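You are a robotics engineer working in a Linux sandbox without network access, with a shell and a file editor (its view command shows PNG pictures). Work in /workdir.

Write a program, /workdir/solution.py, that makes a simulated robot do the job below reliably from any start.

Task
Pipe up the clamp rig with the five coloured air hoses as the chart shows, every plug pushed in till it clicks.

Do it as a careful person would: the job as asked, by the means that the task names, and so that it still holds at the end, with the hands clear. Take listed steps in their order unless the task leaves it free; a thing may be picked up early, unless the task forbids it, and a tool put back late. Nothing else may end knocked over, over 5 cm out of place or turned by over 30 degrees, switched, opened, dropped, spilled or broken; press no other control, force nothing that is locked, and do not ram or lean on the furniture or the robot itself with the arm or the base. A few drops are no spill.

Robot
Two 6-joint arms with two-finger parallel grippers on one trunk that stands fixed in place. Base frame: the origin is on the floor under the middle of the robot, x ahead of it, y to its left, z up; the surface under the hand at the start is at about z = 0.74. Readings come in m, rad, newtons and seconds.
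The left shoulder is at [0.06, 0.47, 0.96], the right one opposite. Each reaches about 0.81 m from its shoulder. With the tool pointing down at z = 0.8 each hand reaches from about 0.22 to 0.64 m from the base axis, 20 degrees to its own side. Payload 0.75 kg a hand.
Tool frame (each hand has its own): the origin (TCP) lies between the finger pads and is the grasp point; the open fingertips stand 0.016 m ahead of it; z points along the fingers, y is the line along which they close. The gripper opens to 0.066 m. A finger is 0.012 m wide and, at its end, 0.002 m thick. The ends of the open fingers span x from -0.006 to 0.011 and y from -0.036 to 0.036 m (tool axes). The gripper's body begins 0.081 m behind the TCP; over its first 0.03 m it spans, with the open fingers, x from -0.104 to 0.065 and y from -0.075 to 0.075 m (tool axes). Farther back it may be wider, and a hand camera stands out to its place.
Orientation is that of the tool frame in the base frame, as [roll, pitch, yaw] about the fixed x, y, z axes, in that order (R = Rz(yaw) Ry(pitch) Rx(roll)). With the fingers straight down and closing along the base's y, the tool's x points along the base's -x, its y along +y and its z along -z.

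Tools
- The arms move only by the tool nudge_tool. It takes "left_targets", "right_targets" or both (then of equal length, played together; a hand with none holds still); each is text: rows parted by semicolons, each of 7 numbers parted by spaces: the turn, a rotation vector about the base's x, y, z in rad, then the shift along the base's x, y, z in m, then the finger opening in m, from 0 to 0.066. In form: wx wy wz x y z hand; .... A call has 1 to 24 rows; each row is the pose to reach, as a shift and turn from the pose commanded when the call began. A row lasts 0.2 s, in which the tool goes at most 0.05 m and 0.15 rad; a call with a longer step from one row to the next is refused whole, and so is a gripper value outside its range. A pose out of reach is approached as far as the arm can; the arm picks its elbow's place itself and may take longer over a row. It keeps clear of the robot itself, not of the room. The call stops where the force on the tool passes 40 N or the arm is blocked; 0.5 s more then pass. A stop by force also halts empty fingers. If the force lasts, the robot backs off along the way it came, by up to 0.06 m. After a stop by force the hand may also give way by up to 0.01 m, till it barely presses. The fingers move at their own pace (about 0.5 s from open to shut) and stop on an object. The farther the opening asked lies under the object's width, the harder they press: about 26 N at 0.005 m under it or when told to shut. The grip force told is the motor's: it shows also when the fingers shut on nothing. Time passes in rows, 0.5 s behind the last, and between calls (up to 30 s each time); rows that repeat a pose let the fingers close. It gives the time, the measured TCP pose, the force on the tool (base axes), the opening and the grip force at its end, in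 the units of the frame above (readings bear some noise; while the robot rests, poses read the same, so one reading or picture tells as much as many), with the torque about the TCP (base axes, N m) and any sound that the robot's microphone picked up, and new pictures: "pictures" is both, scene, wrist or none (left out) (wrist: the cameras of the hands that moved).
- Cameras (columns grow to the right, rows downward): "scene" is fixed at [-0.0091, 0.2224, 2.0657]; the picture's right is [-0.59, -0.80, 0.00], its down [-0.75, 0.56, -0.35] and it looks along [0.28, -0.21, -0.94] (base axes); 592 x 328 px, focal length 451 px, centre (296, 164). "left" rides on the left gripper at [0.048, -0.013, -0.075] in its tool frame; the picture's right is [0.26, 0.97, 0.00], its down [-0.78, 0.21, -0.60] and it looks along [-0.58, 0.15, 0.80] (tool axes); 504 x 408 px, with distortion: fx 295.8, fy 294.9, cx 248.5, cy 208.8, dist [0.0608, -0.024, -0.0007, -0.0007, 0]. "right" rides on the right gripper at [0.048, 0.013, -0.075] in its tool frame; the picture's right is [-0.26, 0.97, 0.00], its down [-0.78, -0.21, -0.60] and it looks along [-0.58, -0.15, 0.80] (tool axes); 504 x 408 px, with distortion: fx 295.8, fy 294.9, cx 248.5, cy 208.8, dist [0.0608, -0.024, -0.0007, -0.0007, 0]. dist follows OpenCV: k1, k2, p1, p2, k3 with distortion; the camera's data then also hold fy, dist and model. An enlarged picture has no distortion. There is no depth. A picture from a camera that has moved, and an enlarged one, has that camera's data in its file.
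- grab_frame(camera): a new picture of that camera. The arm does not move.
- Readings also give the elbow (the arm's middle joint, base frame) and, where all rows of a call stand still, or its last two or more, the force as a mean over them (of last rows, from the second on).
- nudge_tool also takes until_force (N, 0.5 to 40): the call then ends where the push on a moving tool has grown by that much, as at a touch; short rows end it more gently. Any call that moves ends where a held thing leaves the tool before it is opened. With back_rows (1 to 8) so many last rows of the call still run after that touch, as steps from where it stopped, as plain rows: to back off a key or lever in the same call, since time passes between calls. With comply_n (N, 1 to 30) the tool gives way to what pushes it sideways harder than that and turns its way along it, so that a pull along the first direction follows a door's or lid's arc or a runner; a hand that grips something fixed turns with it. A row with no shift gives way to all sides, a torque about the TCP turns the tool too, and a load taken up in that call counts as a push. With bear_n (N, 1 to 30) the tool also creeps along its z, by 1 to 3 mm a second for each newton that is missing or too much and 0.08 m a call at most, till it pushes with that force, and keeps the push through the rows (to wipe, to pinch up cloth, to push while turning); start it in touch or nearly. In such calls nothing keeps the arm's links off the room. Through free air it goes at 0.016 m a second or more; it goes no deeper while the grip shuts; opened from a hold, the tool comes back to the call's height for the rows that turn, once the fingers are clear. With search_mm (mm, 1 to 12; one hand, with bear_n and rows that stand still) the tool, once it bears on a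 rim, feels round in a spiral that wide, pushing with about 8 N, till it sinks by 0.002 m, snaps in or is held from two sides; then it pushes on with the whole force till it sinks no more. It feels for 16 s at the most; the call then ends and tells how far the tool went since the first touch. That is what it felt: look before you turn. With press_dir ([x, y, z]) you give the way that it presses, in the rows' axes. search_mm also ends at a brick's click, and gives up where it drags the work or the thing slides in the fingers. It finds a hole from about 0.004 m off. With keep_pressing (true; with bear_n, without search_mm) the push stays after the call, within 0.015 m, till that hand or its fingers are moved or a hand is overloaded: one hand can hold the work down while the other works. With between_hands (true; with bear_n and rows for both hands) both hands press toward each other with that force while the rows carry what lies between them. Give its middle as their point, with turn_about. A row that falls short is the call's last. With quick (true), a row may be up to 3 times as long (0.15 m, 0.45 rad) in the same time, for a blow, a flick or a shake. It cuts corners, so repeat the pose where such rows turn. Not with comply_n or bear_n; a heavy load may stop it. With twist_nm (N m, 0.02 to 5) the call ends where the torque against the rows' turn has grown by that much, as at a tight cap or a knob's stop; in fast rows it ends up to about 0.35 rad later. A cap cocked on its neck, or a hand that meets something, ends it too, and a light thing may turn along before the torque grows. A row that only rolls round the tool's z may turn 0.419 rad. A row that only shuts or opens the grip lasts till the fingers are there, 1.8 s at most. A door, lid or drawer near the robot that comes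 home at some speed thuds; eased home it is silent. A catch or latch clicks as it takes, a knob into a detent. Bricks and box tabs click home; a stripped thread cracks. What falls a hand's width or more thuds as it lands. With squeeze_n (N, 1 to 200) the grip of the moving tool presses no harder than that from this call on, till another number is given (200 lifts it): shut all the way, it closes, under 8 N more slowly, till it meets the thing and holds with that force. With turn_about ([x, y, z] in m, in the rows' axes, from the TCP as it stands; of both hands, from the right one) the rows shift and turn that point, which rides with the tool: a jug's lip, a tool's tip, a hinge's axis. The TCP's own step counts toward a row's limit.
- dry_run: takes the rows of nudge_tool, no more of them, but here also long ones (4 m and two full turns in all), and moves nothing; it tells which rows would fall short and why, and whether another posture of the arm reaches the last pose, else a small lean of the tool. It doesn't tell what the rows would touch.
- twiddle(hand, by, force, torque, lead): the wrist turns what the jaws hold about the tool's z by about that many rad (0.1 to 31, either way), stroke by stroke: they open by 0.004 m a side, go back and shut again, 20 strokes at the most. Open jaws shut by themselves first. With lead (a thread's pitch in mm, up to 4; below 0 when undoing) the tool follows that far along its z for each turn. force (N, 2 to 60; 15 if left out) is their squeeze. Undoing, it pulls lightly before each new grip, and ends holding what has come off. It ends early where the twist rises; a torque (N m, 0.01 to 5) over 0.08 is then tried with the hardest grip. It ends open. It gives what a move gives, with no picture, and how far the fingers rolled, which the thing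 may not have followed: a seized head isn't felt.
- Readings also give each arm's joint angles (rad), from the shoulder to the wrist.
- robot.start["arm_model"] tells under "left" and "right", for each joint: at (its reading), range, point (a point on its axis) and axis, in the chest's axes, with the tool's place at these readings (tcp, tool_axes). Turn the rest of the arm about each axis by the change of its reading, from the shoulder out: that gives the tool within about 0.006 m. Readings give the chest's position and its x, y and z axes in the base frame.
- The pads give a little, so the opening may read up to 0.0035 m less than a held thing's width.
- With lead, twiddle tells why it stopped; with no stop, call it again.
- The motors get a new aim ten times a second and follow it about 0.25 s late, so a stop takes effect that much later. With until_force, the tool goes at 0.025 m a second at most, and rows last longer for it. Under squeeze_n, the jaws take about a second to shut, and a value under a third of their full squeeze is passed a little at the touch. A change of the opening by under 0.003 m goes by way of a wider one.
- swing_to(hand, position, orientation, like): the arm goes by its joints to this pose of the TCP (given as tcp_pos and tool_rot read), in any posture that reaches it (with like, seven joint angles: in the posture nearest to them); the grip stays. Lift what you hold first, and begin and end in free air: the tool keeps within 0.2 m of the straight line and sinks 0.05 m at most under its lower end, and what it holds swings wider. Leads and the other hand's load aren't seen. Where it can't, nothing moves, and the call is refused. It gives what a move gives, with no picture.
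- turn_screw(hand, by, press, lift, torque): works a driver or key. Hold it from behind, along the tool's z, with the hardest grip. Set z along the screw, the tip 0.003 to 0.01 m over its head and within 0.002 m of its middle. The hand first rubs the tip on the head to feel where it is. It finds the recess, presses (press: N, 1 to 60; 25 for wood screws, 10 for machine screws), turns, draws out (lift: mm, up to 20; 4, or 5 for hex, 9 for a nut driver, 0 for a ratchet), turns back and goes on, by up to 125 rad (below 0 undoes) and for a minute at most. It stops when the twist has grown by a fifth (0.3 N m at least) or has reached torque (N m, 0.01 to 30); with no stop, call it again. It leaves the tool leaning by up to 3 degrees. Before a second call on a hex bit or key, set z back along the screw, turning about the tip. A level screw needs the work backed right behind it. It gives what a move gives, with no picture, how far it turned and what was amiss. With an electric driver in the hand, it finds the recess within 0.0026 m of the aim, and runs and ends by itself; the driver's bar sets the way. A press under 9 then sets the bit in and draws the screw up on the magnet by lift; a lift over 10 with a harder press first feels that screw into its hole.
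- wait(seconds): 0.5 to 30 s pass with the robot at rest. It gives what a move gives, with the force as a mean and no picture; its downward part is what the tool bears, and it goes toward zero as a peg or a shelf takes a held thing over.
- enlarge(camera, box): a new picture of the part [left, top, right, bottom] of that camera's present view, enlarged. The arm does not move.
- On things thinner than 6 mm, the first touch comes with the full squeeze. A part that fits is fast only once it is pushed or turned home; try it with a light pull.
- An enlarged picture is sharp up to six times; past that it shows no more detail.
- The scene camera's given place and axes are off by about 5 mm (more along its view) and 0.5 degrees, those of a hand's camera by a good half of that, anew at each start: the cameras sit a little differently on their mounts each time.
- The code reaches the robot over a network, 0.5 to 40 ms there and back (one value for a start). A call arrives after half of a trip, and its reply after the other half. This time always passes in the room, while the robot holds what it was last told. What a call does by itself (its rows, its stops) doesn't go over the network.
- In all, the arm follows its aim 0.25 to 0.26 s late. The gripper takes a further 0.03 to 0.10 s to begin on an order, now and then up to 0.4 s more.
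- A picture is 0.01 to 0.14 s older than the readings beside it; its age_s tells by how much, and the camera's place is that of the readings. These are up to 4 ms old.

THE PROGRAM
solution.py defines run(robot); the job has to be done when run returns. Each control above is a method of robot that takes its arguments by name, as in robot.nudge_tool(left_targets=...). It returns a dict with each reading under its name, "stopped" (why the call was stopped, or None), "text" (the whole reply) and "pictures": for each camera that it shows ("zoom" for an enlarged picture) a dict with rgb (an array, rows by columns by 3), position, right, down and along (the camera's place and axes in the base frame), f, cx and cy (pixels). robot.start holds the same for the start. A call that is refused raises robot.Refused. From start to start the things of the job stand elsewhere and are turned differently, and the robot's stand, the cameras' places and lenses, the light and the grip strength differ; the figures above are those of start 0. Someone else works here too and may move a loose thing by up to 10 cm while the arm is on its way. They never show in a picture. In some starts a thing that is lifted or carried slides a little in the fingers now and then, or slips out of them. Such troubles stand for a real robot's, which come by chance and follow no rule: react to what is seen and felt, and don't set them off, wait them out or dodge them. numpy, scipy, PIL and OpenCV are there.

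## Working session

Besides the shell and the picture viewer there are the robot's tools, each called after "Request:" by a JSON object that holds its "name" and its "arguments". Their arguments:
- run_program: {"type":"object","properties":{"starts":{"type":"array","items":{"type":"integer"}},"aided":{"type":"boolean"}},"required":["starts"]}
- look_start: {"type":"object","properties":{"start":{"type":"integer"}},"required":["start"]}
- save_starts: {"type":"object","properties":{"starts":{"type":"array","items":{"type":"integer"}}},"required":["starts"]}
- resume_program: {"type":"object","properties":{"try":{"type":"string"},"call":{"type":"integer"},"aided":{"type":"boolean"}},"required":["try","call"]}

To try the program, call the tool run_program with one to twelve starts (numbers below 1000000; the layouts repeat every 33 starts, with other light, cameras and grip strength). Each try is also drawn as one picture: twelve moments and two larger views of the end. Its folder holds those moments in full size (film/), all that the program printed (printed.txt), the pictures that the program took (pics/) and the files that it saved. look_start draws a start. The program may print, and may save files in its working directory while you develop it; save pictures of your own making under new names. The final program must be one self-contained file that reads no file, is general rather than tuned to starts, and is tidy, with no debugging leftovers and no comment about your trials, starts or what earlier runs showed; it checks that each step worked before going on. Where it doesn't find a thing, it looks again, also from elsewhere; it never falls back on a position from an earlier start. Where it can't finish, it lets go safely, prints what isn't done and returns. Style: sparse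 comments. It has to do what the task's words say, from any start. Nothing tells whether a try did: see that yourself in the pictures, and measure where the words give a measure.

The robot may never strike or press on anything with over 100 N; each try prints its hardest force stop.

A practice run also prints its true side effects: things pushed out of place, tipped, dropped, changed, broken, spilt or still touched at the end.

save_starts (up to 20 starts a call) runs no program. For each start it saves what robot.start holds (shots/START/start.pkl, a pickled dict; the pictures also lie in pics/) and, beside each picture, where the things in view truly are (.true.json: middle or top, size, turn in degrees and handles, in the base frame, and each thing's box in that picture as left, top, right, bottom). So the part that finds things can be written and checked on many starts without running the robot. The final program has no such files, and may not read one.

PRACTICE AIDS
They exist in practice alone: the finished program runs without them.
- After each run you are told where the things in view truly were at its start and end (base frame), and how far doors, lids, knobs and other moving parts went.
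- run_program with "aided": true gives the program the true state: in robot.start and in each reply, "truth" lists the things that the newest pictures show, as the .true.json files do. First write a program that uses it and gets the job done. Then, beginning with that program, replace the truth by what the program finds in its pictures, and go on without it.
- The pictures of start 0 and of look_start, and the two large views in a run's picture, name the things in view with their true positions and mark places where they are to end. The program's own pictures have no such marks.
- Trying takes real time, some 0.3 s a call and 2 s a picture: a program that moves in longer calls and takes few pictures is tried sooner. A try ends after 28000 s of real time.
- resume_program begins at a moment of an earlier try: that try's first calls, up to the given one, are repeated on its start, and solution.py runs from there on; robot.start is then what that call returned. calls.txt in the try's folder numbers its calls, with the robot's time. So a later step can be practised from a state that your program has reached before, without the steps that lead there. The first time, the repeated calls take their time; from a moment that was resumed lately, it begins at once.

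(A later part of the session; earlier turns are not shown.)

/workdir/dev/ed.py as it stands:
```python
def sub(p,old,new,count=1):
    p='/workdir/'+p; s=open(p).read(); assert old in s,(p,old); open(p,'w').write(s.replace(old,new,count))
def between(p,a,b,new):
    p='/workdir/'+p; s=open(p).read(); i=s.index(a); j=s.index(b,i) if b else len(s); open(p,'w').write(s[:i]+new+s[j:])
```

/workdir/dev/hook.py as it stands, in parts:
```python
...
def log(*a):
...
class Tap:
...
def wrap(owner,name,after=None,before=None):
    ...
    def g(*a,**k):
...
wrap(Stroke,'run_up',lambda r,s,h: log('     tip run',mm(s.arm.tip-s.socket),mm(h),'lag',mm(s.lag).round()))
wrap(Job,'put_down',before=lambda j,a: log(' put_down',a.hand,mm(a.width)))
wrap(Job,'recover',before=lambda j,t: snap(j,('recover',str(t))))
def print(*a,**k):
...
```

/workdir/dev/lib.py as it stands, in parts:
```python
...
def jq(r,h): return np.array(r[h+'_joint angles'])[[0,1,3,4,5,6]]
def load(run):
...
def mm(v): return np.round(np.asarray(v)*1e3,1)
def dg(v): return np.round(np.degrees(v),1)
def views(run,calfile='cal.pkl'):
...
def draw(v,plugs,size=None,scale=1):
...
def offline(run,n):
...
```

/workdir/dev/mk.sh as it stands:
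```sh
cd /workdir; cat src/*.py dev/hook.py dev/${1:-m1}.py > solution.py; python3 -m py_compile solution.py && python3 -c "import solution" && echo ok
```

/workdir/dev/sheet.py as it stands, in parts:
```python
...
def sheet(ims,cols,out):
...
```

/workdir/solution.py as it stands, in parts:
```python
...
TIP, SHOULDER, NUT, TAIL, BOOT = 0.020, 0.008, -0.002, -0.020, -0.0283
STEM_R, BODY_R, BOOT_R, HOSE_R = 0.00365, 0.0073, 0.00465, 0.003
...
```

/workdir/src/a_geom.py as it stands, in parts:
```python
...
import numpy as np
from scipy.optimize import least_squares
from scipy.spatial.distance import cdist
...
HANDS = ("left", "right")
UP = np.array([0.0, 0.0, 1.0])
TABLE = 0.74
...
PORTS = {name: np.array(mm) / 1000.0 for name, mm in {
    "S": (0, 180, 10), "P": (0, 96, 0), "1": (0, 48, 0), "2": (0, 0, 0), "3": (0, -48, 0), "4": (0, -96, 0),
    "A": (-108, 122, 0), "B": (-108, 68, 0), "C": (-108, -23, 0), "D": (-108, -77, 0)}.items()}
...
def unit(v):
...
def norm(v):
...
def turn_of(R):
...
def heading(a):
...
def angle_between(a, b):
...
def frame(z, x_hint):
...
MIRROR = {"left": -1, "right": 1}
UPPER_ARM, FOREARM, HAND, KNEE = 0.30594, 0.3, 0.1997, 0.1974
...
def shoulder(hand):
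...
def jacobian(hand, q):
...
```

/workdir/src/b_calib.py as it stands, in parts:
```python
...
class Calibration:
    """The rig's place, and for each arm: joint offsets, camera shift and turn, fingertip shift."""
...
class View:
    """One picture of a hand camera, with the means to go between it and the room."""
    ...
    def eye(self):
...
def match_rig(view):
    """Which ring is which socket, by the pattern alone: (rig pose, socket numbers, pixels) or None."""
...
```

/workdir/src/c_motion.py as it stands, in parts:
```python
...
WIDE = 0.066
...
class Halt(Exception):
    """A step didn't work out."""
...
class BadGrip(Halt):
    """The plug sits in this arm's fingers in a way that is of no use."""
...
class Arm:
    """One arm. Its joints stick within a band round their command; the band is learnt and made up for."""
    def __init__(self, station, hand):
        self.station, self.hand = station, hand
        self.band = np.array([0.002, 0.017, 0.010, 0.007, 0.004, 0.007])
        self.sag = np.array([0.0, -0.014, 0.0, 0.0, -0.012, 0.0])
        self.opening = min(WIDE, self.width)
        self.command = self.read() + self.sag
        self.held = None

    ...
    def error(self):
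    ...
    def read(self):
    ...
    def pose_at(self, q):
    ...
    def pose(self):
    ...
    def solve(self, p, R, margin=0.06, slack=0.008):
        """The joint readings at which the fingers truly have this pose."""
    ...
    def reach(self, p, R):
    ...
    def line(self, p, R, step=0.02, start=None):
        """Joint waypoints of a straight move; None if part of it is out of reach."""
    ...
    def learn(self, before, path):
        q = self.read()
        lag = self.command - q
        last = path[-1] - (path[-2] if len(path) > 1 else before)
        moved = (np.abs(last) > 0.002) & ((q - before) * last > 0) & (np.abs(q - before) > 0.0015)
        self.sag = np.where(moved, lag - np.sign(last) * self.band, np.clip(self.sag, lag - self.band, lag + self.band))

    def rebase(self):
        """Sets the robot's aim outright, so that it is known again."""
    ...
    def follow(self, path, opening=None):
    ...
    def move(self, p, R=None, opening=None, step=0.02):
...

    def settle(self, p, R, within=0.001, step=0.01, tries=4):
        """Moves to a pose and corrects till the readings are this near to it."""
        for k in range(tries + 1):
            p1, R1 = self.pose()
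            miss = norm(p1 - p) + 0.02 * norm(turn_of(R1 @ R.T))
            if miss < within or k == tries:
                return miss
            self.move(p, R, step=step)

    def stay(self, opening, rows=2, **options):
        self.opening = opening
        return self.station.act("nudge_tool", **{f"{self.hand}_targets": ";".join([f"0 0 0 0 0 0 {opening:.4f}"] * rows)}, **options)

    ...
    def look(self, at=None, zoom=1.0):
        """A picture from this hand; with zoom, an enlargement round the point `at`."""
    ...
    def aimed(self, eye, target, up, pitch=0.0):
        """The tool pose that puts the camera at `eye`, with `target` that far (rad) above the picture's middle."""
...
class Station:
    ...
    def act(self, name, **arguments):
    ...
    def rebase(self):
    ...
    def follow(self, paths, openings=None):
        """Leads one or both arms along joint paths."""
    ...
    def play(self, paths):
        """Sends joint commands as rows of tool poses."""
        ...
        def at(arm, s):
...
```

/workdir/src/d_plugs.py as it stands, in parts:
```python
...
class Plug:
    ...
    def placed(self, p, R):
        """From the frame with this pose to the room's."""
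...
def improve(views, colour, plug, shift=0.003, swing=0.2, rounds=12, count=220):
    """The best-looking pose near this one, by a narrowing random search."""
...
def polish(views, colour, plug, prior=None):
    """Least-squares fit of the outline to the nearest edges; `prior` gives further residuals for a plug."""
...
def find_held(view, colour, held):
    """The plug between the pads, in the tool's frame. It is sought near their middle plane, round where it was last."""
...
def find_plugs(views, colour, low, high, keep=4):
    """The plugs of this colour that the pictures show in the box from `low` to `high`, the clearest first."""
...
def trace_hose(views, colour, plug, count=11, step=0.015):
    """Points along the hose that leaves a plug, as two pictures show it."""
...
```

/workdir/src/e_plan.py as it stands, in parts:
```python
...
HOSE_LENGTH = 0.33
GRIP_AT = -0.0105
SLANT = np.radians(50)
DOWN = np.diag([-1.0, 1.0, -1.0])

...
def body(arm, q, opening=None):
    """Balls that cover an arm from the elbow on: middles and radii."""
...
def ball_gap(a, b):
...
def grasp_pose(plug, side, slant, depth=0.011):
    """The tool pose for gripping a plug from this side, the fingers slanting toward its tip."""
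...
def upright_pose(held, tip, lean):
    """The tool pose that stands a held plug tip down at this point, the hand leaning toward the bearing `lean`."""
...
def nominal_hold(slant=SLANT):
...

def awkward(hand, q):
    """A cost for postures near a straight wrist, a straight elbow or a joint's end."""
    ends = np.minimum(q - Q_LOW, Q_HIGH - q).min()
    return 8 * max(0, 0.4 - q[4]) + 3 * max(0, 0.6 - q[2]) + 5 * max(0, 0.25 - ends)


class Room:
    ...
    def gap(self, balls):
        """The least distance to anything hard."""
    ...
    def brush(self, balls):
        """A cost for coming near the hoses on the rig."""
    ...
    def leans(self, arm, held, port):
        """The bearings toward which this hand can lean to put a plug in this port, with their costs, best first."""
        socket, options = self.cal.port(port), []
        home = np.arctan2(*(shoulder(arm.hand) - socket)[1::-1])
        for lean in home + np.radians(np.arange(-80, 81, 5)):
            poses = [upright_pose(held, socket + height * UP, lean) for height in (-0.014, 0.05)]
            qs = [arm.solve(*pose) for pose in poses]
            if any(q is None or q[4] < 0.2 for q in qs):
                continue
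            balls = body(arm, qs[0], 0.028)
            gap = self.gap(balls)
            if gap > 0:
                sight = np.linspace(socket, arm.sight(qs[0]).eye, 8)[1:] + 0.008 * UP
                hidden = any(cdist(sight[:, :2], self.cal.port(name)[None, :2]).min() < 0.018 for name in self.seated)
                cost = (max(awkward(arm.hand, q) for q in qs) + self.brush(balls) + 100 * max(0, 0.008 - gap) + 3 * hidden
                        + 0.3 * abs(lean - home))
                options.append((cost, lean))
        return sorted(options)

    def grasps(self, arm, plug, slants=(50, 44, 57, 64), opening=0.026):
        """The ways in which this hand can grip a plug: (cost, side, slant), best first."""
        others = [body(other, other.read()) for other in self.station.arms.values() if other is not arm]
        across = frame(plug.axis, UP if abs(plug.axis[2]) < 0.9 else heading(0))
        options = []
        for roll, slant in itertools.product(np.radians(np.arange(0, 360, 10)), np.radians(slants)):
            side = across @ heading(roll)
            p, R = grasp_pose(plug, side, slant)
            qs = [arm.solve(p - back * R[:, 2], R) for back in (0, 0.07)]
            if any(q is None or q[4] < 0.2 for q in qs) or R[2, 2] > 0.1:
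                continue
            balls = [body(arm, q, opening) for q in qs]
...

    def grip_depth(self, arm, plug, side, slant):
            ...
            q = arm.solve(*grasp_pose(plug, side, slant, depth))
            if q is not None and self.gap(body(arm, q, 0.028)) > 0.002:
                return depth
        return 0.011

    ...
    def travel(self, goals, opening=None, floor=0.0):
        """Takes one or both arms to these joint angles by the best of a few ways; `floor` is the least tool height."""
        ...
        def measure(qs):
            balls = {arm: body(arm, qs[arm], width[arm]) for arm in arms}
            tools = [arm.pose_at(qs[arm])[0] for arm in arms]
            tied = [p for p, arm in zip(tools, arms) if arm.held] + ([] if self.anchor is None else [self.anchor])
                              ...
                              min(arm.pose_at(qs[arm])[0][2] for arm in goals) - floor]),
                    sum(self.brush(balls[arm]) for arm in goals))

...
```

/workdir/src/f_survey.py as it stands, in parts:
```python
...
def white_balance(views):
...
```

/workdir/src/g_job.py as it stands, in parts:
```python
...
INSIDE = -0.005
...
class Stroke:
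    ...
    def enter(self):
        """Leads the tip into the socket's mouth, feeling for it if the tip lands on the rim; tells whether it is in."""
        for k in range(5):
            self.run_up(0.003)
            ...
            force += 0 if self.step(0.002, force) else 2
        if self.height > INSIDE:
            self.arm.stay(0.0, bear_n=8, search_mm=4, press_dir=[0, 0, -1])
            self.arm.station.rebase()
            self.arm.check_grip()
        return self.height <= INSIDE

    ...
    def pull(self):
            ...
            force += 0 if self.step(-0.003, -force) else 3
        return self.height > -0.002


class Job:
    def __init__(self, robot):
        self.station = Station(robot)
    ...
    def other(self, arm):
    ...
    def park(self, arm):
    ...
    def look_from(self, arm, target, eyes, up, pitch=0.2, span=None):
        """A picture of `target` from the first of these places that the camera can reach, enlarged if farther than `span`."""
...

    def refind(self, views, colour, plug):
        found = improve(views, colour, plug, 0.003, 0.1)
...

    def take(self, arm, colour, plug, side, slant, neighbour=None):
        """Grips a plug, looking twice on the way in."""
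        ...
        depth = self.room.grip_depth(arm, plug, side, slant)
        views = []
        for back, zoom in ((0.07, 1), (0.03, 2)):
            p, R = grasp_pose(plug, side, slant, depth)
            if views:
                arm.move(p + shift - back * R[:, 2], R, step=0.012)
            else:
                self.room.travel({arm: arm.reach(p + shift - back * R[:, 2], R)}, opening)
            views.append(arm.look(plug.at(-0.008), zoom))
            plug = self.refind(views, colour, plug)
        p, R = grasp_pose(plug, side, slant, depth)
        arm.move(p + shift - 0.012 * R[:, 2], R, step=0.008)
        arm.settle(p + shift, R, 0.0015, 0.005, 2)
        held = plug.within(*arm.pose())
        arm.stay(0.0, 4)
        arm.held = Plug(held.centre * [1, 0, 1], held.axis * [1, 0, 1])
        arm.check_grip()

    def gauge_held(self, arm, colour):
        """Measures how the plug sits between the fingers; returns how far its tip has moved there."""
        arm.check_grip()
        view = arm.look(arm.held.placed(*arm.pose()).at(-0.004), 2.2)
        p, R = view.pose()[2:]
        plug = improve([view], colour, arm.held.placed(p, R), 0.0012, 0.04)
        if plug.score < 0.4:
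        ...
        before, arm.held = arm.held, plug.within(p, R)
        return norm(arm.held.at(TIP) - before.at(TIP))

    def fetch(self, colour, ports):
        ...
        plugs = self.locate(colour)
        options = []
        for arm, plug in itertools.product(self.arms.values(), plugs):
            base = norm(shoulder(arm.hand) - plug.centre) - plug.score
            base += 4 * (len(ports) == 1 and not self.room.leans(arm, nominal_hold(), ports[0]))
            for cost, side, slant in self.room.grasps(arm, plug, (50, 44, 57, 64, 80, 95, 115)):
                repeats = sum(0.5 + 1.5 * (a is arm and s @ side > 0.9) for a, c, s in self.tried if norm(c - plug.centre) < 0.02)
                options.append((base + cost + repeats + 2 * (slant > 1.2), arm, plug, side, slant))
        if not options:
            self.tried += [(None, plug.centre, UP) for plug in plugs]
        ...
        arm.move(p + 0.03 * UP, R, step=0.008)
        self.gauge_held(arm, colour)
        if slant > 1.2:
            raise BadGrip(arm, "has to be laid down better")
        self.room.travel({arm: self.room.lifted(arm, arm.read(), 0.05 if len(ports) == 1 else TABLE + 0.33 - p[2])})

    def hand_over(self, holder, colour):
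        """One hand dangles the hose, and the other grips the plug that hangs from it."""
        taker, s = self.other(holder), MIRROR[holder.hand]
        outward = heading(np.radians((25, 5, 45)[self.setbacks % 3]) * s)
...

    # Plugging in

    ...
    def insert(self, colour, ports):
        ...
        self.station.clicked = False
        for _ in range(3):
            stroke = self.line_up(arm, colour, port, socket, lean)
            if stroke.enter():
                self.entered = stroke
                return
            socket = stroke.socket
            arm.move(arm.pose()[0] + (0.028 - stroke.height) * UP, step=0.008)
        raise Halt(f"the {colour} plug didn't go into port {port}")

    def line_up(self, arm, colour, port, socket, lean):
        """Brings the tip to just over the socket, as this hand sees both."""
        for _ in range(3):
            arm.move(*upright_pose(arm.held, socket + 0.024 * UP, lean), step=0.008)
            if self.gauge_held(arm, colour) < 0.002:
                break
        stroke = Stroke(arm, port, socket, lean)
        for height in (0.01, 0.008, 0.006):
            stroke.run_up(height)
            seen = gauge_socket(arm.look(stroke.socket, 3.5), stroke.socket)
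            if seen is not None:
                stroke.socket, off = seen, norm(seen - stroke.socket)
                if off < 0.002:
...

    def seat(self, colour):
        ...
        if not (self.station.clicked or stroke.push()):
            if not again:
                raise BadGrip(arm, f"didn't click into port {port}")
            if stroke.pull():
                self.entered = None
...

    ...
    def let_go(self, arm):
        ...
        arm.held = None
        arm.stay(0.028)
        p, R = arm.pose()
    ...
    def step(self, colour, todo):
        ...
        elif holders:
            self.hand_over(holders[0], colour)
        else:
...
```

View /workdir/dev/v/s.png

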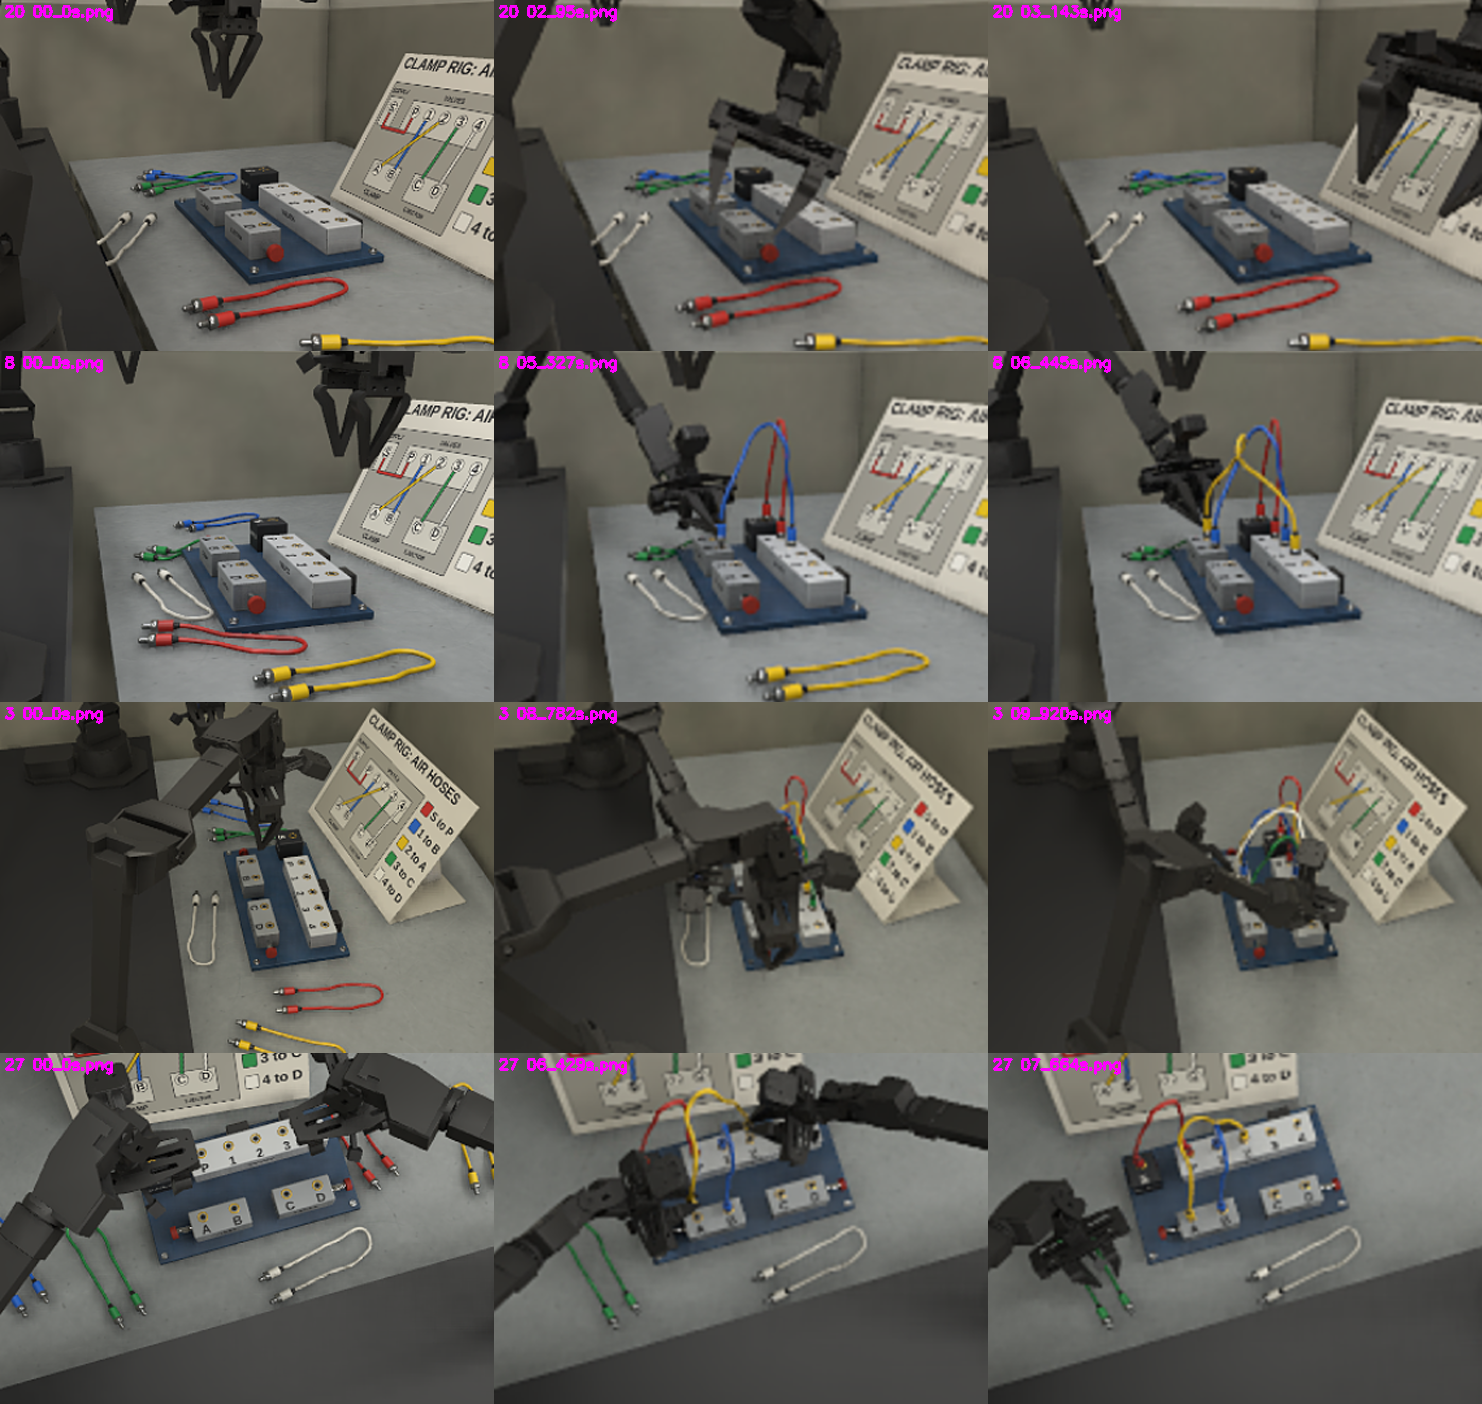

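```bash
cd /workdir; cat > /tmp/e1.py <<'E'
exec(open('/workdir/dev/ed.py').read())
sub('src/a_geom.py','import least_squares','import least_squares, nnls')
between('src/c_motion.py','    def settle(self','    def stay(self','''    def close_in(self, p, R):
        """Goes on to a pose close ahead by steps in which no joint turns back; returns by how much it is missed."""
        weights = np.array([1, 1, 1, 0.03, 0.03, 0.03])
        for share in (0.6, 0.9, 0.9):
            p1, R1 = self.pose()
            if norm(p - p1) < 0.0012:
                break
            J = weights[:, None] * jacobian(self.hand, self.read() + self.error[:6]) * self.way
            goal = share * weights * np.r_[p - p1, turn_of(R @ R1.T)]
            steps = nnls(np.vstack([J, 0.01 * np.eye(6)]), np.r_[goal, np.zeros(6)])[0]
            self.station.play({self: [self.command + self.way * steps]})
        return norm(p - self.pose()[0])

''')
sub('src/c_motion.py','''        self.sag = np.where(moved,''','''        self.way = np.sign(last) * moved
        self.sag = np.where(moved,''')
sub('src/c_motion.py','''        self.opening = min(WIDE''','''        self.way = np.zeros(6)
        self.opening = min(WIDE''')
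between('src/g_job.py','        p, R = view.pose()[2:]\n        plug = improve','        return norm(arm.held.at(TIP) - before','''        plug = find_held(view, colour, arm.held)
        if plug.score < 0.33:
            raise BadGrip(arm, "isn't seen")
        before, arm.held = arm.held, plug
''')
E
python3 /tmp/e1.py
cat > dev/t35.py <<'E'
# dataset of takes: views, start plug, truth
exec(open('/workdir/dev/lib.py').read())
import re
D=[]
for run in sys.argv[1:]:
    txt=open(f'/workdir/runs/{run}/log.txt').read(); L,cal,V=views(run)
    for m in re.finditer(r"\[(\d+)\]   find (\w+) 2 .*\n\[\d+\]  take (\w+) side \[(.*?)\] (\S+)\n(?:.*(?:find \w+ 1|reply).*\n)*\[(\d+)\]   refind \[(.*?)\] tilt (\d+) az (-?\d+).*moved \[(.*?)\]\n(?:.*(?:find \w+ 1|reply).*\n)*\[(\d+)\]   refind",txt):
        n,col,h=int(m.group(1)),m.group(2),m.group(3)
        t,a=np.radians([float(m.group(8)),float(m.group(9))])
        c=(np.array(m.group(7).split(),float)-np.array(m.group(10).split(),float))/1e3
        far=[V[k] for k in sorted(V) if k<=n][-2:]
        plug=polish(far,col,improve(far,col,Plug(c,[np.sin(t)*np.cos(a),np.sin(t)*np.sin(a),-np.cos(t)]),0.002,0.1))
        near=[V[int(m.group(6))],V[int(m.group(11))]]
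        T=[min([np.array(x['centre']) for x in v.truth if x['name']==col+' hose plug'] or [np.zeros(3)],key=lambda x:norm(x-c)) for v in [far[1]]+near]
        D.append(dict(name=f"{run[9:]}/{n}",col=col,hand=h,plug=plug,far=far,near=near,truth=T))
pickle.dump(D,open('/tmp/takes.pkl','wb')); print(len(D))
E
python3 dev/t35.py 023_start0 023_start8 023_start27 023_start3 023_start15 023_start20
cat > dev/t36.py <<'E'
exec(open('/workdir/dev/lib.py').read())
D=pickle.load(open('/tmp/takes.pkl','rb'))
def old(vs,col,plug): return polish(vs,col,improve(vs,col,plug,0.003,0.1))
out=[]
for d in D:
    if d['plug'].centre[2]>0.8 or norm(d['truth'][0]-d['truth'][2])>0.002: continue
    p0=d['plug']; p1=old(d['near'][:1],d['col'],p0); p2=old(d['near'],d['col'],p1); p3=old(d['near'][1:],d['col'],p1)
    T=d['truth'][2]; ray=unit(T-d['near'][1].eye)
    e=[(p.centre-T)@ray for p in (p0,p1,p2,p3)]; out.append(e)
    print(d['name'],d['col'][:3],d['hand'][0],d['far'][0].hand[0],mm(e),np.round([p.score for p in (p0,p1,p2,p3)],2),[int(dg(np.arccos(-p.axis[2]))) for p in (p0,p1,p2,p3)])
print(mm(np.mean(out,0)),mm(np.std(out,0)))
E
python3 dev/t36.py | sed 's/  */ /g'
```

```text
74
0/50 red r r [-7.1 -9.5 -8.5 -8.7] [0.65 0.67 0.67 0.75] [87, 88, 84, 84]
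0/136 blu l l [2.1 0.4 0.4 0.5] [0.64 0.69 0.7 0.72] [89, 89, 88, 88]
0/208 yel r r [ -9.1 -10.9 -8.9 -9.9] [0.6 0.59 0.62 0.66] [88, 88, 89, 87]
0/502 gre l l [ 1.2 -1.3 0.4 -0. ] [0.55 0.62 0.62 0.67] [87, 88, 89, 88]
8/50 red r r [-1.5 -4.1 -2.8 -3.7] [0.62 0.68 0.7 0.76] [89, 89, 89, 88]
8/125 blu l l [-4.2 -6. -5.6 -6.2] [0.6 0.64 0.66 0.72] [89, 89, 86, 86]
8/217 yel r r [ 0. -1.8 -2. -2.2] [0.61 0.64 0.6 0.73] [89, 89, 88, 88]
8/290 gre l l [ 6.2 10.2 8.7 8.2] [0.53 0.54 0.54 0.61] [81, 76, 79, 79]
8/329 gre l l [ 1.5 -3.5 1.4 -3.3] [0.55 0.59 0.61 0.68] [89, 88, 90, 87]
8/419 whi l l [ 4.9 12.7 12.3 1.9] [0.45 0.52 0.52 0.58] [87, 81, 81, 89]
8/460 whi l l [-2.1 0.3 -0.2 -2.6] [0.52 0.64 0.58 0.68] [89, 88, 90, 87]
27/50 red r r [-1. -3. -1.5 -1.9] [0.67 0.71 0.64 0.75] [89, 88, 85, 88]
27/167 blu l l [ 4.8 -2.2 0.5 -0.1] [0.63 0.69 0.7 0.72] [87, 83, 88, 87]
27/246 yel r r [ 0.2 -4.7 -3.2 -3.5] [0.63 0.62 0.64 0.71] [86, 88, 89, 88]
27/408 gre l l [ 3.7 -0.6 3.1 -0.2] [0.56 0.61 0.59 0.64] [92, 87, 86, 87]
27/543 gre r r [ 3.2 1.7 -4.2 0.2] [0.54 0.63 0.46 0.64] [29, 28, 24, 27]
27/585 whi r r [-2. -1.3 -0.7 -0.8] [0.51 0.69 0.66 0.74] [89, 89, 88, 88]
3/54 red r r [1.7 0.7 1.2 1.1] [0.62 0.64 0.68 0.72] [88, 89, 88, 88]
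3/159 blu l l [ 1. -1.8 -0.8 -1.6] [0.64 0.68 0.69 0.71] [90, 89, 89, 88]
3/239 yel r r [1.9 0.2 1.8 0.8] [0.63 0.67 0.69 0.73] [88, 88, 89, 88]
3/318 gre l l [ 2.4 -0.7 -1. -0.6] [0.53 0.64 0.66 0.69] [93, 96, 95, 96]
3/382 gre l l [ 2.1 -0. -0.1 0. ] [0.56 0.67 0.68 0.7 ] [88, 89, 88, 88]
3/460 whi l l [1.9 0.3 1. 2.9] [0.56 0.63 0.62 0.66] [88, 88, 88, 86]
3/499 whi l l [ 1.4 -1.2 0.4 -0.2] [0.6 0.62 0.61 0.64] [81, 82, 77, 75]
15/48 red r r [ 0.5 -2.4 -1.6 -1.8] [0.62 0.66 0.69 0.74] [89, 88, 88, 88]
15/163 blu l l [ 3.2 -0.8 -0.9 -0.4] [0.61 0.66 0.69 0.72] [90, 89, 88, 88]
15/235 yel r r [-1.2 -1.9 -1.5 -1.3] [0.61 0.64 0.69 0.74] [88, 88, 88, 88]
15/312 gre l l [ 1.1 -1.8 -1.4 -1.6] [0.56 0.55 0.61 0.66] [90, 88, 88, 87]
15/399 gre r r [-1.2 -0.8 -1.1 -1.4] [0.56 0.52 0.56 0.62] [40, 40, 41, 43]
15/438 whi r l [ 1.8 -0.6 -1.5 -1.9] [0.57 0.63 0.64 0.67] [86, 89, 89, 88]
20/50 red r r [-2.2 -2.2 0.8 -0. ] [0.59 0.62 0.57 0.7 ] [87, 88, 85, 88]
20/92 red r r [-4.1 -2. -2.3 -1.2] [0.6 0.62 0.63 0.72] [86, 88, 84, 88]
20/174 blu l l [ 0.1 -2.3 -2.7 -2.8] [0.61 0.64 0.6 0.71] [85, 84, 83, 83]
20/293 yel r r [-0.3 -1.8 3. -0.7] [0.61 0.64 0.66 0.73] [88, 88, 92, 88]
20/376 gre l l [ 5.8 2.5 -0.4 -0.8] [0.45 0.45 0.5 0.59] [75, 73, 68, 67]
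20/414 gre l l [ 1.7 -3.6 -2.6 -2.9] [0.51 0.58 0.52 0.65] [87, 85, 85, 84]
20/501 whi l l [ 3.5 -0.1 4.1 0.2] [0.55 0.59 0.58 0.68] [89, 89, 94, 88]
[ 0.6 -1.2 -0.4 -1.3] [3.2 4. 3.8 3. ]
```

```bash
cd /workdir; cat > dev/t37.py <<'E'
exec(open('/workdir/dev/lib.py').read())
D=pickle.load(open('/tmp/takes.pkl','rb')); ims=[]
for d in D:
    if d['name'] not in sys.argv[1:]: continue
    p=d['plug']; ims.append(draw(d['far'][1],[p],300,3))
    for v,s in zip(d['near'],(2.5,1)):
        p=polish([v],d['col'],improve([v],d['col'],p,0.003,0.1)); ims.append(draw(v,[p],300,s))
sheet(ims,3,'dev/v/s.png')
E
python3 dev/t37.py 8/290 8/419
```

```text
(no output)
```

View /workdir/dev/v/s.png

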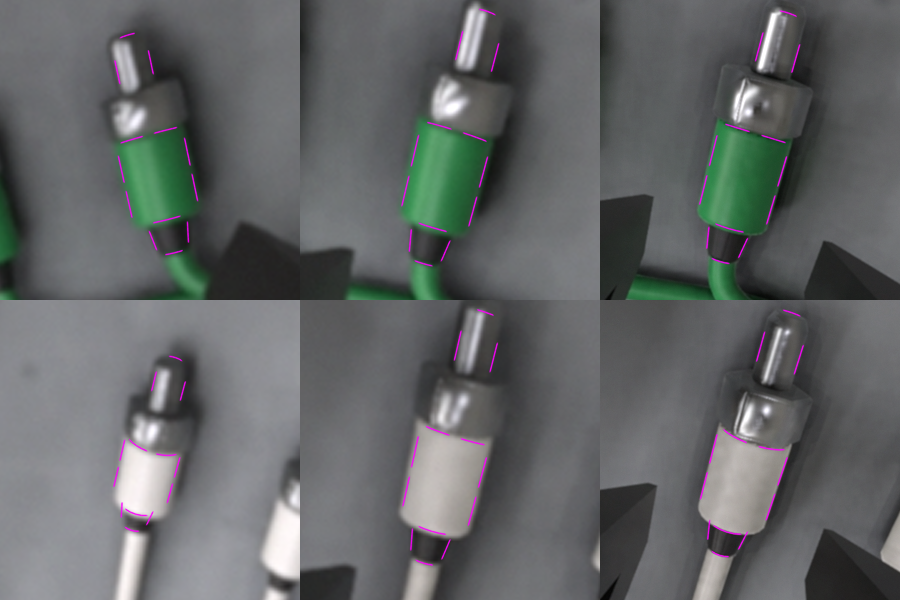

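```bash
cd /workdir; ls shots | tr '\n' ' '; python3 - <<'E'
import json,glob
T=json.load(open(glob.glob('/workdir/shots/0/pics/*scene*.true.json')[0]))
T=T if isinstance(T,list) else T.get('things',T)
print([ (t['name']) for t in T]); print([t for t in T if 'port 2' in t['name'] or 'chart' in t['name'] or 'rig' in t['name']])
E
```

```text
0 1 10 11 12 13 14 15 16 17 18 19 2 20 21 22 23 24 25 26 27 28 29 3 30 31 32 4 5 6 7 8 9 ['red air hose', 'red hose plug', 'red hose plug', 'blue air hose', 'blue hose plug', 'blue hose plug', 'yellow air hose', 'yellow hose plug', 'yellow hose plug', 'green air hose', 'green hose plug', 'green hose plug', 'white air hose', 'white hose plug', 'white hose plug', 'hose chart']
[{'name': 'hose chart', 'centre': [0.754, 0.003, 0.873], 'size': [0.42, 0.193, 0.265], 'yaw': -101.0, 'tilt': 0, 'foot_top_z': [0.74, 1.005], 'box': [115, 2, 279, 139]}]
```

```bash
cd /workdir; python3 - <<'E'
exec(open('/workdir/dev/lib.py').read())
import json
for s in range(33):
    st=pickle.load(open(f'shots/{s}/start.pkl','rb'))
    T=json.load(open(glob.glob(f'/workdir/shots/{s}/pics/*scene*.true.json')[0])); T=T if isinstance(T,list) else T.get('things',T)
    ch=[t for t in T if 'chart' in t['name']]
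    cal=Calibration(); est=[]
    for h in HANDS:
        if h in st['pictures']:
            v=View(cal,h,st['pictures'][h],jq(st,h),0.066); v.rgb*=white_balance([v]); m=match_rig(v)
            if m: est.append(mm(m[0]).astype(int))
    print(s,ch and (ch[0]['centre'][:2],ch[0]['yaw']),*est,end=' | ' if s%2==0 else '\n')
E
```

```text
0 ([0.754, 0.003], -101.0) [ 512 -122  -49] | 1 [] [531 -50  30]
2 ([0.687, -0.024], -87.0) | 3 [] [464 -43   1]
4 [] [533 -77 -29] | 5 ([0.71, -0.144], -108.0)
6 ([0.701, -0.089], -103.0) [469 -85   9] | 7 []
8 ([0.771, -0.059], -79.0) [484 -63  43] | 9 ([0.688, -0.147], -103.0)
10 [] [ 514 -108   11] | 11 [] [559 -81 -43]
12 [] | 13 ([0.772, -0.107], -82.0)
14 [] | 15 []
16 [] | 17 ([0.742, -0.007], -81.0)
18 [] [517 -85  68] | 19 ([0.727, 0.014], -86.0)
20 ([0.741, -0.04], -89.0) | 21 []
22 [] [ 536 -106   42] | 23 []
24 ([0.651, 0.057], -78.0) | 25 ([0.661, -0.07], -89.0)
26 [] | 27 ([0.652, -0.006], -96.0)
28 ([0.724, -0.031], -97.0) | 29 []
30 ([0.746, 0.068], -100.0) | 31 ([0.766, -0.038], -75.0)
32 ([0.721, -0.07], -103.0) | 
```

```bash
cd /workdir; cat > dev/t38.py <<'E'
exec(open('/workdir/dev/lib.py').read())
job=offline('023_start15',34); job.room.chart=None
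for h in HANDS: job.cal.error[h]=np.zeros(15)
col=dict(zip('SP1B2A3C4D','rrbbyyggww')); solve=Arm.solve
for port,h,seated,ys in (('D','left','SP1B2A3C4',(-0.11,-0.095,-0.08)),('P','right','',(0.04,0.025,0.01))):
  job.room.seated={p:col[p] for p in seated}
  for x in (0.52,0.54):
    for y in ys:
        job.cal.rig=np.array([x,y,0]); out=[]
        for slack in (0.008,0.003):
            Arm.solve=lambda s,p,R,m=0.06,k=slack: solve(s,p,R,m,k)
            for s in (40,45,50,57,64):
                held=nominal_hold(np.radians(s)); held.centre[2]-=0.002
                out.append(len(job.room.leans(job.arms[h],held,port)))
        print(port,x,y,out[:5],out[5:])
E
python3 dev/t38.py
```

```text
Traceback (most recent call last):
  File "/workdir/dev/t38.py", line 2, in <module>
    job=offline('023_start15',34); job.room.chart=None
  File "<string>", line 40, in offline
FileNotFoundError: [Errno 2] No such file or directory: '/workdir/runs/023_start15/state34.pkl'
```

```bash
cd /workdir; sed -i "s/'023_start15',34/'023_start0',34/" dev/t38.py; python3 dev/t38.py
```

```text
D 0.52 -0.11 [0, 0, 1, 0, 0] [0, 0, 1, 0, 0]
D 0.52 -0.095 [0, 3, 1, 0, 0] [0, 3, 1, 0, 0]
D 0.52 -0.08 [4, 6, 3, 2, 1] [4, 6, 3, 2, 1]
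D 0.54 -0.11 [0, 0, 0, 0, 0] [0, 0, 0, 0, 0]
D 0.54 -0.095 [0, 0, 1, 0, 0] [0, 0, 1, 0, 0]
D 0.54 -0.08 [0, 4, 1, 1, 1] [0, 4, 1, 1, 1]
P 0.52 0.04 [0, 0, 0, 0, 0] [0, 0, 0, 0, 0]
P 0.52 0.025 [0, 0, 0, 3, 1] [0, 0, 0, 3, 1]
P 0.52 0.01 [0, 0, 7, 2, 1] [0, 0, 7, 2, 1]
P 0.54 0.04 [0, 0, 0, 0, 0] [0, 0, 0, 0, 0]
P 0.54 0.025 [0, 0, 0, 0, 0] [0, 0, 0, 0, 0]
P 0.54 0.01 [0, 0, 0, 3, 1] [0, 0, 0, 3, 1]
```

```bash
cd /workdir; cat > dev/t38.py <<'E'
exec(open('/workdir/dev/lib.py').read())
job=offline('023_start0',34); job.room.chart=None
for h in HANDS: job.cal.error[h]=np.zeros(15)
col=dict(zip('SP1B2A3C4D','rrbbyyggww'))
for port,h,seated,rig in (('D','left','SP1B2A3C4',(0.525,-0.095,0)),('P','right','',(0.525,0.02,0))):
    job.room.seated={p:col[p] for p in seated}; job.cal.rig=np.array(rig); arm=job.arms[h]; socket=job.cal.port(port)
    home=np.arctan2(*(shoulder(h)-socket)[1::-1]); print(port,dg(home))
    for s in (42,46,50,57,64):
        held=nominal_hold(np.radians(s)); held.centre[2]-=0.002; out=[]
        for lean in home+np.radians(np.arange(-30,31,10)):
            p,R=upright_pose(held,socket-0.014*UP,lean); d=norm(p-HAND*R[:,2]-shoulder(h)); q=arm.solve(p,R,0,0.0005)
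            out.append(f"{dg(lean):.0f}: d{d*1e3:.0f}"+('' if q is None else f" q{q[4]:.2f} g{job.room.gap(body(arm,q,0.028))*1e3:.0f}"))
        print(s,' | '.join(out))
E
python3 dev/t38.py
```

```text
D 119.1
42 89: d620 | 99: d608 | 109: d600 | 119: d598 q0.68 g3 | 129: d600 | 139: d608 | 149: d620
46 89: d611 | 99: d598 | 109: d590 q0.56 g1 | 119: d587 q0.51 g2 | 129: d590 q0.56 g-4 | 139: d598 | 149: d611
50 89: d604 | 99: d590 q0.58 g-3 | 109: d581 q0.42 g-3 | 119: d578 q0.36 g1 | 129: d581 q0.42 g-5 | 139: d590 q0.58 g-5 | 149: d604
57 89: d593 | 99: d577 q0.45 g-6 | 109: d567 q0.25 g-8 | 119: d563 q0.13 g1 | 129: d567 q0.25 g-6 | 139: d577 q0.45 g-5 | 149: d593
64 89: d584 q0.63 g-4 | 99: d567 q0.41 g-7 | 109: d556 q0.22 g-7 | 119: d552 | 129: d556 q0.22 g-6 | 139: d567 q0.41 g-5 | 149: d584 q0.63 g4
P -128.4
42 -158: d633 | -148: d621 | -138: d614 | -128: d611 | -118: d614 | -108: d621 | -98: d633
46 -158: d625 | -148: d612 | -138: d604 | -128: d601 | -118: d604 | -108: d612 | -98: d625
50 -158: d617 | -148: d603 | -138: d594 q0.51 g8 | -128: d591 q0.45 g8 | -118: d594 q0.51 g8 | -108: d603 | -98: d617
57 -158: d606 | -148: d590 q0.49 g-0 | -138: d580 q0.30 g3 | -128: d577 q0.20 g3 | -118: d580 q0.30 g-0 | -108: d590 q0.49 g-0 | -98: d606
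64 -158: d598 | -148: d580 q0.42 g-5 | -138: d569 q0.21 g2 | -128: d566 | -118: d569 q0.21 g-12 | -108: d580 q0.42 g-12 | -98: d598
```

```bash
cd /workdir; cat > /tmp/e2.py <<'E'
exec(open('/workdir/dev/ed.py').read())
E_='src/e_plan.py'; G='src/g_job.py'
sub(E_,'''            balls = body(arm, qs[0], 0.028)
            gap = self.gap(balls)
            if gap > 0:''','''            balls = body(arm, qs[0], RELEASE)
            gap = self.gap(balls)
            if gap > -0.004:''')
sub(E_,'GRIP_AT = -0.0105\n','GRIP_AT = -0.0105\nRELEASE = 0.025\n')
sub(E_,'''    def grasps(self, arm, plug, slants=(50, 44, 57, 64), opening=0.026):
        """The ways in which this hand can grip a plug: (cost, side, slant), best first."""
''','''    def slants(self, arm, ports):
        """The slants of grip with which this hand gets to its port about as well as with any."""
        port = min(ports, key=lambda name: MIRROR[arm.hand] * PORTS[name][1])
        counts = {s: len(self.leans(arm, nominal_hold(np.radians(s)), port)) for s in (44, 50, 56, 63)}
        return [s for s in counts if counts[s] >= min(10, 0.6 * max(counts.values()))]

    def grasps(self, arm, plug, slants, opening=0.026):
        """The ways in which this hand can grip a plug: (cost, side, slant), best first."""
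        plug = Plug(np.maximum(plug.centre, [-1, -1, TABLE + BODY_R]), plug.axis)
''')
sub(E_,'self.gap(body(arm, q, 0.028)) > 0.002:','self.gap(body(arm, q, 0.028)) > 0.006:')
sub(E_,'''def awkward(''','''def ahead(points, p, R):
    """How far these points are in front of a hand that holds a plug upright, and how far above the plug."""
    local = (points - p) @ R - [0.003, 0, 0.008]
    return local @ [-np.cos(SLANT), 0, np.sin(SLANT)], local @ [-np.sin(SLANT), 0, -np.cos(SLANT)]


def awkward(''')
between(E_,'            tools = [arm.pose_at(qs[arm])[0] for arm in arms]','                    sum(self.brush(balls[arm])','''            tied = [arm.pose_at(qs[arm]) for arm in arms if arm.held]
            slack = hook = 1.0
            if len(tied) == 2:
                slack = HOSE_LENGTH - 0.04 - norm(tied[0][0] - tied[1][0])
                # A hose that leads up and back from a hand gets caught on the top of its gripper.
                hook = min(0.08 + np.subtract(*ahead(far[0], *near)) for near, far in (tied, tied[::-1]))
            elif tied and self.anchor is not None:
                slack = HOSE_LENGTH - 0.04 - norm(tied[0][0] - self.anchor)
            return (np.array([min(self.gap(balls[arm]) for arm in goals) - 0.015, ball_gap(*balls.values()) - 0.03, slack, hook,
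                              min(arm.pose_at(qs[arm])[0][2] for arm in goals) - floor]),
''')
between(G,'    def refind(self','    def take(self','''    def refind(self, view, colour, plug):
        found = improve([view], colour, plug, 0.003, 0.1)
        if found.score < 0.45:
            near = find_plugs([view], colour, plug.centre - 0.035, plug.centre + 0.035)
            near = [p for p in near if p.score > 0.42 and p.axis @ plug.axis > 0.8 and norm(p.centre - plug.centre) < 0.03]
            if not near:
                raise Halt(f"the {colour} plug is no longer where it was")
            found = min(near, key=lambda p: norm(p.centre - plug.centre))
        return polish([view], colour, found)

''')
between(G,'        views = []\n        for back, zoom in','        held = plug.within','''        p, R = grasp_pose(plug, side, slant, depth)
        self.room.travel({arm: arm.reach(p + shift - 0.07 * R[:, 2], R)}, opening)
        plug = self.refind(arm.look(), colour, plug)
        for _ in range(3):
            p, R = grasp_pose(plug, side, slant, depth)
            arm.move(p + shift - 0.03 * R[:, 2], R, step=0.012)
            before, plug = plug, self.refind(arm.look(plug.at(-0.008), 2), colour, plug)
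            if norm(plug.centre - before.centre) < 0.007:
                break
        p = grasp_pose(plug, side, slant, depth)[0] + shift
        for back in (0, 0.025):
            if back:
                arm.move(p - back * R[:, 2], R, step=0.008)
            arm.move(p - 0.007 * R[:, 2], R, step=0.006)
            if arm.close_in(p, R) < 0.003:
                break
''')
between(G,'            for cost, side, slant in self.room.grasps(arm, plug, (50','        if not options:','''            for cost, side, slant in self.room.grasps(arm, plug, (44, 50, 56, 63, 80, 95, 115)):
                repeats = sum(0.5 + 1.5 * (a is arm and s @ side > 0.9) for a, c, s in self.tried if norm(c - plug.centre) < 0.02)
                options.append((base + cost + repeats + 2 * (round(np.degrees(slant)) not in good[arm]), arm, plug, side, slant))
''')
sub(G,'''        options = []
        for arm, plug in itertools.product(self.arms.values(), plugs):''','''        good, options = {arm: self.room.slants(arm, ports) for arm in self.arms.values()}, []
        for arm, plug in itertools.product(self.arms.values(), plugs):''')
between(G,'    def hand_over(self','    # Plugging in','''    def hand_over(self, holder, colour, ports):
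        """One hand dangles the hose, and the other grips the plug that hangs from it."""
        taker, s = self.other(holder), MIRROR[holder.hand]
        outward = heading(np.radians((0, -30, 25)[self.setbacks % 3]) * s)
        guess = np.array([0.33, -0.15 * s, 0.905])
        self.park(taker)
        self.room.travel({holder: holder.reach(guess - 0.085 * outward + 0.235 * UP, frame(-UP - 0.15 * outward, -outward))}, floor=1.06)
        self.station.act("wait", seconds=4)
        self.gauge_held(holder, colour)
        views = []
        for bearings in ((150, 140, 160), (108, 118, 128)):
            eyes = [guess + d * heading(np.radians(b) * s) + h * UP for h in (0.06, 0.03) for d in (0.23, 0.27) for b in bearings]
            views.append(self.look_from(taker, guess, eyes, -UP, 0.12))
        views = [view for view in views if view]
        plugs = find_plugs(views, colour, guess - [0.13, 0.13, 0.12], guess + [0.13, 0.13, 0.15]) if views else []
        plugs = [plug for plug in plugs if plug.axis[2] < -0.4 and plug.score > 0.25]
        if not plugs:
            raise Halt(f"the hanging {colour} plug wasn't found")
        plug = polish(views, colour, plugs[0])
        hose, options = trace_hose(views, colour, plug), []
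        for cost, side, slant in self.room.grasps(taker, plug, self.room.slants(taker, ports)):
            front = ahead(hose[-4:], *grasp_pose(plug, side, slant))[0].min()
            if front > -0.02 - 0.003 * self.setbacks:
                options.append((cost + 0.5 * angle_between(side, heading(np.radians(120) * s)) + 80 * max(0, 0.008 - front), side, slant))
        if not options:
            raise Halt(f"the hanging {colour} plug can't be gripped")
        _, side, slant = min(options, key=lambda option: option[0])
        self.take(taker, colour, plug, side, slant)
        # Drawing back brings the hose in front of the gripper.
        p, R = taker.pose()
        for back in (0.15, 0.11, 0.07):
            path = taker.line(p + back * unit(side * [1, 1, 0]) + 0.07 * UP, R)
            if path and all(self.room.gap(body(taker, q)) > 0.01 and ball_gap(body(taker, q), body(holder, holder.read())) > 0.01 for q in path):
                taker.follow(path)
                break
        self.gauge_held(taker, colour)

''')
sub(G,'self.hand_over(holders[0], colour)','self.hand_over(holders[0], colour, todo)')
between(G,'''        for _ in range(3):
            stroke = self.line_up''','    def line_up(self','''        for _ in range(3):
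            stroke = self.line_up(arm, colour, port, socket, lean)
            socket = stroke.socket
            if stroke.enter() or self.feel_for(stroke, colour):
                self.entered = stroke
                return
            stroke.withdraw()
        raise Halt(f"the {colour} plug didn't go into port {port}")

    def feel_for(self, stroke, colour):
        """Feels round the rim for the socket's mouth; tells whether the tip is in, rather than turned aside in the fingers."""
        arm = stroke.arm
        arm.stay(0.0, bear_n=8, search_mm=4, press_dir=[0, 0, -1])
        self.station.rebase()
        self.gauge_held(arm, colour)
        if stroke.height > INSIDE + 0.001 or stroke.miss > 0.007:
            return self.station.clicked
        stroke.socket = np.r_[(arm.tip + stroke.socket)[:2] / 2, stroke.socket[2]]
        return True

''')
between(G,'        """Leads the tip into the socket','        for k in range(5):','''        """Leads the tip into the socket's mouth; tells whether it is in."""
''')
between(G,'        if self.height > INSIDE:\n            self.arm.stay','        return self.height <= INSIDE','')
sub(G,'''        return self.height > -0.002
''','''        return self.height > -0.002

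    def withdraw(self):
        self.arm.move(self.arm.pose()[0] + (0.028 - self.height) * UP, step=0.008)
''')
sub(G,'''            if not again:
                raise BadGrip(arm, f"didn't click into port {port}")
''','''            self.gauge_held(arm, colour)
            if stroke.height > INSIDE + 0.002 or arm.held.placed(*arm.pose()).axis[2] > -0.9:
                self.entered = None
                stroke.withdraw()
                raise Halt(f"the {colour} plug missed port {port}")
            if not again:
                raise BadGrip(arm, f"didn't click into port {port}")
''')
sub(G,'arm.stay(0.028)','arm.stay(RELEASE)')
sub('dev/hook.py',"wrap(Job,'put_down'","""wrap(Job,'feel_for',lambda r,j,s,c: log('  feel_for ->',r,mm(s.arm.tip-s.socket)))
wrap(Arm,'close_in',lambda r,a,p,R: log('  close_in',mm((a.pose()[0]-p)@R),a.way))
wrap(Job,'put_down'""")
E
python3 /tmp/e2.py; sh dev/mk.sh m1
cat > dev/t39.py <<'E'
# offline check of the new dangling geometry: reach and looks
exec(open('/workdir/dev/lib.py').read())
for run,n in (('023_start0',61),('023_start0',147),('023_start8',471),('023_start27',446),('023_start15',458)):
  try: job=offline(run,n)
  except Exception as e: print(e); continue
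  holder=[a for a in job.arms.values() if a.held][0]; taker=job.other(holder); s=MIRROR[holder.hand]
  for o in (0,-30,25):
    outward=heading(np.radians(o)*s); guess=np.array([0.33,-0.15*s,0.905])
    qh=holder.solve(guess-0.085*outward+0.235*UP,frame(-UP-0.15*outward,-outward)); out=[]
    if qh is None: print(run,o,'no reach'); continue
    for bearings in ((150,140,160),(108,118,128)):
        for h,d,b in itertools.product((.06,.03),(.23,.27),bearings):
            q=taker.solve(*taker.aimed(guess+d*heading(np.radians(b)*s)+h*UP,guess,-UP,0.12),0.1)
            if q is None or q[4]<0.2: continue
            B=body(taker,q,WIDE)
            if job.room.gap(B)>0.02 and not job.room.brush(B) and ball_gap(B,body(holder,qh))>0.035: out.append((h,d,b)); break
    holder.read=lambda: qh
    G=job.room.grasps(taker,Plug(guess,[-.24,0,-1]),(50,))
    print(run,holder.hand,o,qh.round(2),out,sorted(int(dg(np.arctan2(g[1][1],g[1][0]))*s) for g in G if g[0]<1.5))
E
python3 dev/t39.py
```

```text
ok
023_start0 right 0 [0.96 0.12 1.16 0.12 2.01 1.09] [(0.06, 0.23, 150), (0.06, 0.23, 108)] [70, 80, 90, 99, 109, 119, 129]
023_start0 right -30 [0.98 0.23 1.01 0.14 1.98 1.65] [(0.06, 0.23, 150), (0.06, 0.23, 108)] [70, 80, 90, 99, 109, 119]
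023_start0 right 25 [0.91 0.06 1.24 0.06 2.04 0.59] [(0.06, 0.23, 150), (0.06, 0.23, 108)] [70, 80, 90, 99, 109, 119, 129, 139, 149]
023_start0 left 0 [1.   0.13 1.15 0.16 1.91 1.  ] [(0.06, 0.23, 150), (0.06, 0.23, 108)] [70, 80, 90, 99, 109, 119, 129]
023_start0 left -30 [1.02 0.24 0.99 0.18 1.88 1.55] [(0.06, 0.23, 150), (0.06, 0.23, 108)] [70, 80, 90, 99, 109, 119]
023_start0 left 25 [0.95 0.07 1.22 0.1  1.95 0.49] [(0.06, 0.23, 150), (0.06, 0.23, 108)] [70, 80, 90, 99, 109, 119, 129, 139, 149]
023_start8 left 0 [0.93 0.12 1.16 0.23 1.99 1.04] [(0.06, 0.23, 150), (0.06, 0.23, 108)] [70, 80, 90, 99, 109, 119, 129]
023_start8 left -30 [0.95 0.23 1.01 0.26 1.96 1.6 ] [(0.06, 0.23, 150), (0.06, 0.23, 108)] [70, 80, 90, 99, 109, 119]
023_start8 left 25 [0.88 0.06 1.23 0.17 2.03 0.54] [(0.06, 0.23, 150), (0.06, 0.23, 108)] [70, 80, 90, 99, 109, 119, 129, 139, 149]
023_start27 left 0 [1.   0.13 1.15 0.11 1.91 1.02] [(0.06, 0.23, 150), (0.06, 0.23, 108)] [90, 99, 109, 119, 129]
023_start27 left -30 [1.02 0.24 0.99 0.13 1.88 1.58] [(0.06, 0.23, 150), (0.06, 0.23, 108)] [90, 99, 109, 119]
023_start27 left 25 [0.95 0.07 1.23 0.05 1.94 0.52] [(0.06, 0.23, 150), (0.06, 0.23, 108)] [90, 99, 109, 119, 129, 139, 149]
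023_start15 right 0 [0.97 0.13 1.14 0.15 1.96 1.05] [(0.06, 0.23, 150), (0.06, 0.23, 108)] [80, 90, 99, 109, 119, 129]
023_start15 right -30 [0.99 0.24 0.99 0.17 1.93 1.61] [(0.06, 0.23, 150), (0.06, 0.23, 108)] [80, 90, 99, 109, 119]
023_start15 right 25 [0.92 0.07 1.22 0.09 1.99 0.55] [(0.06, 0.23, 150), (0.06, 0.23, 108)] [80, 90, 99, 109, 119, 129, 139, 149]
```

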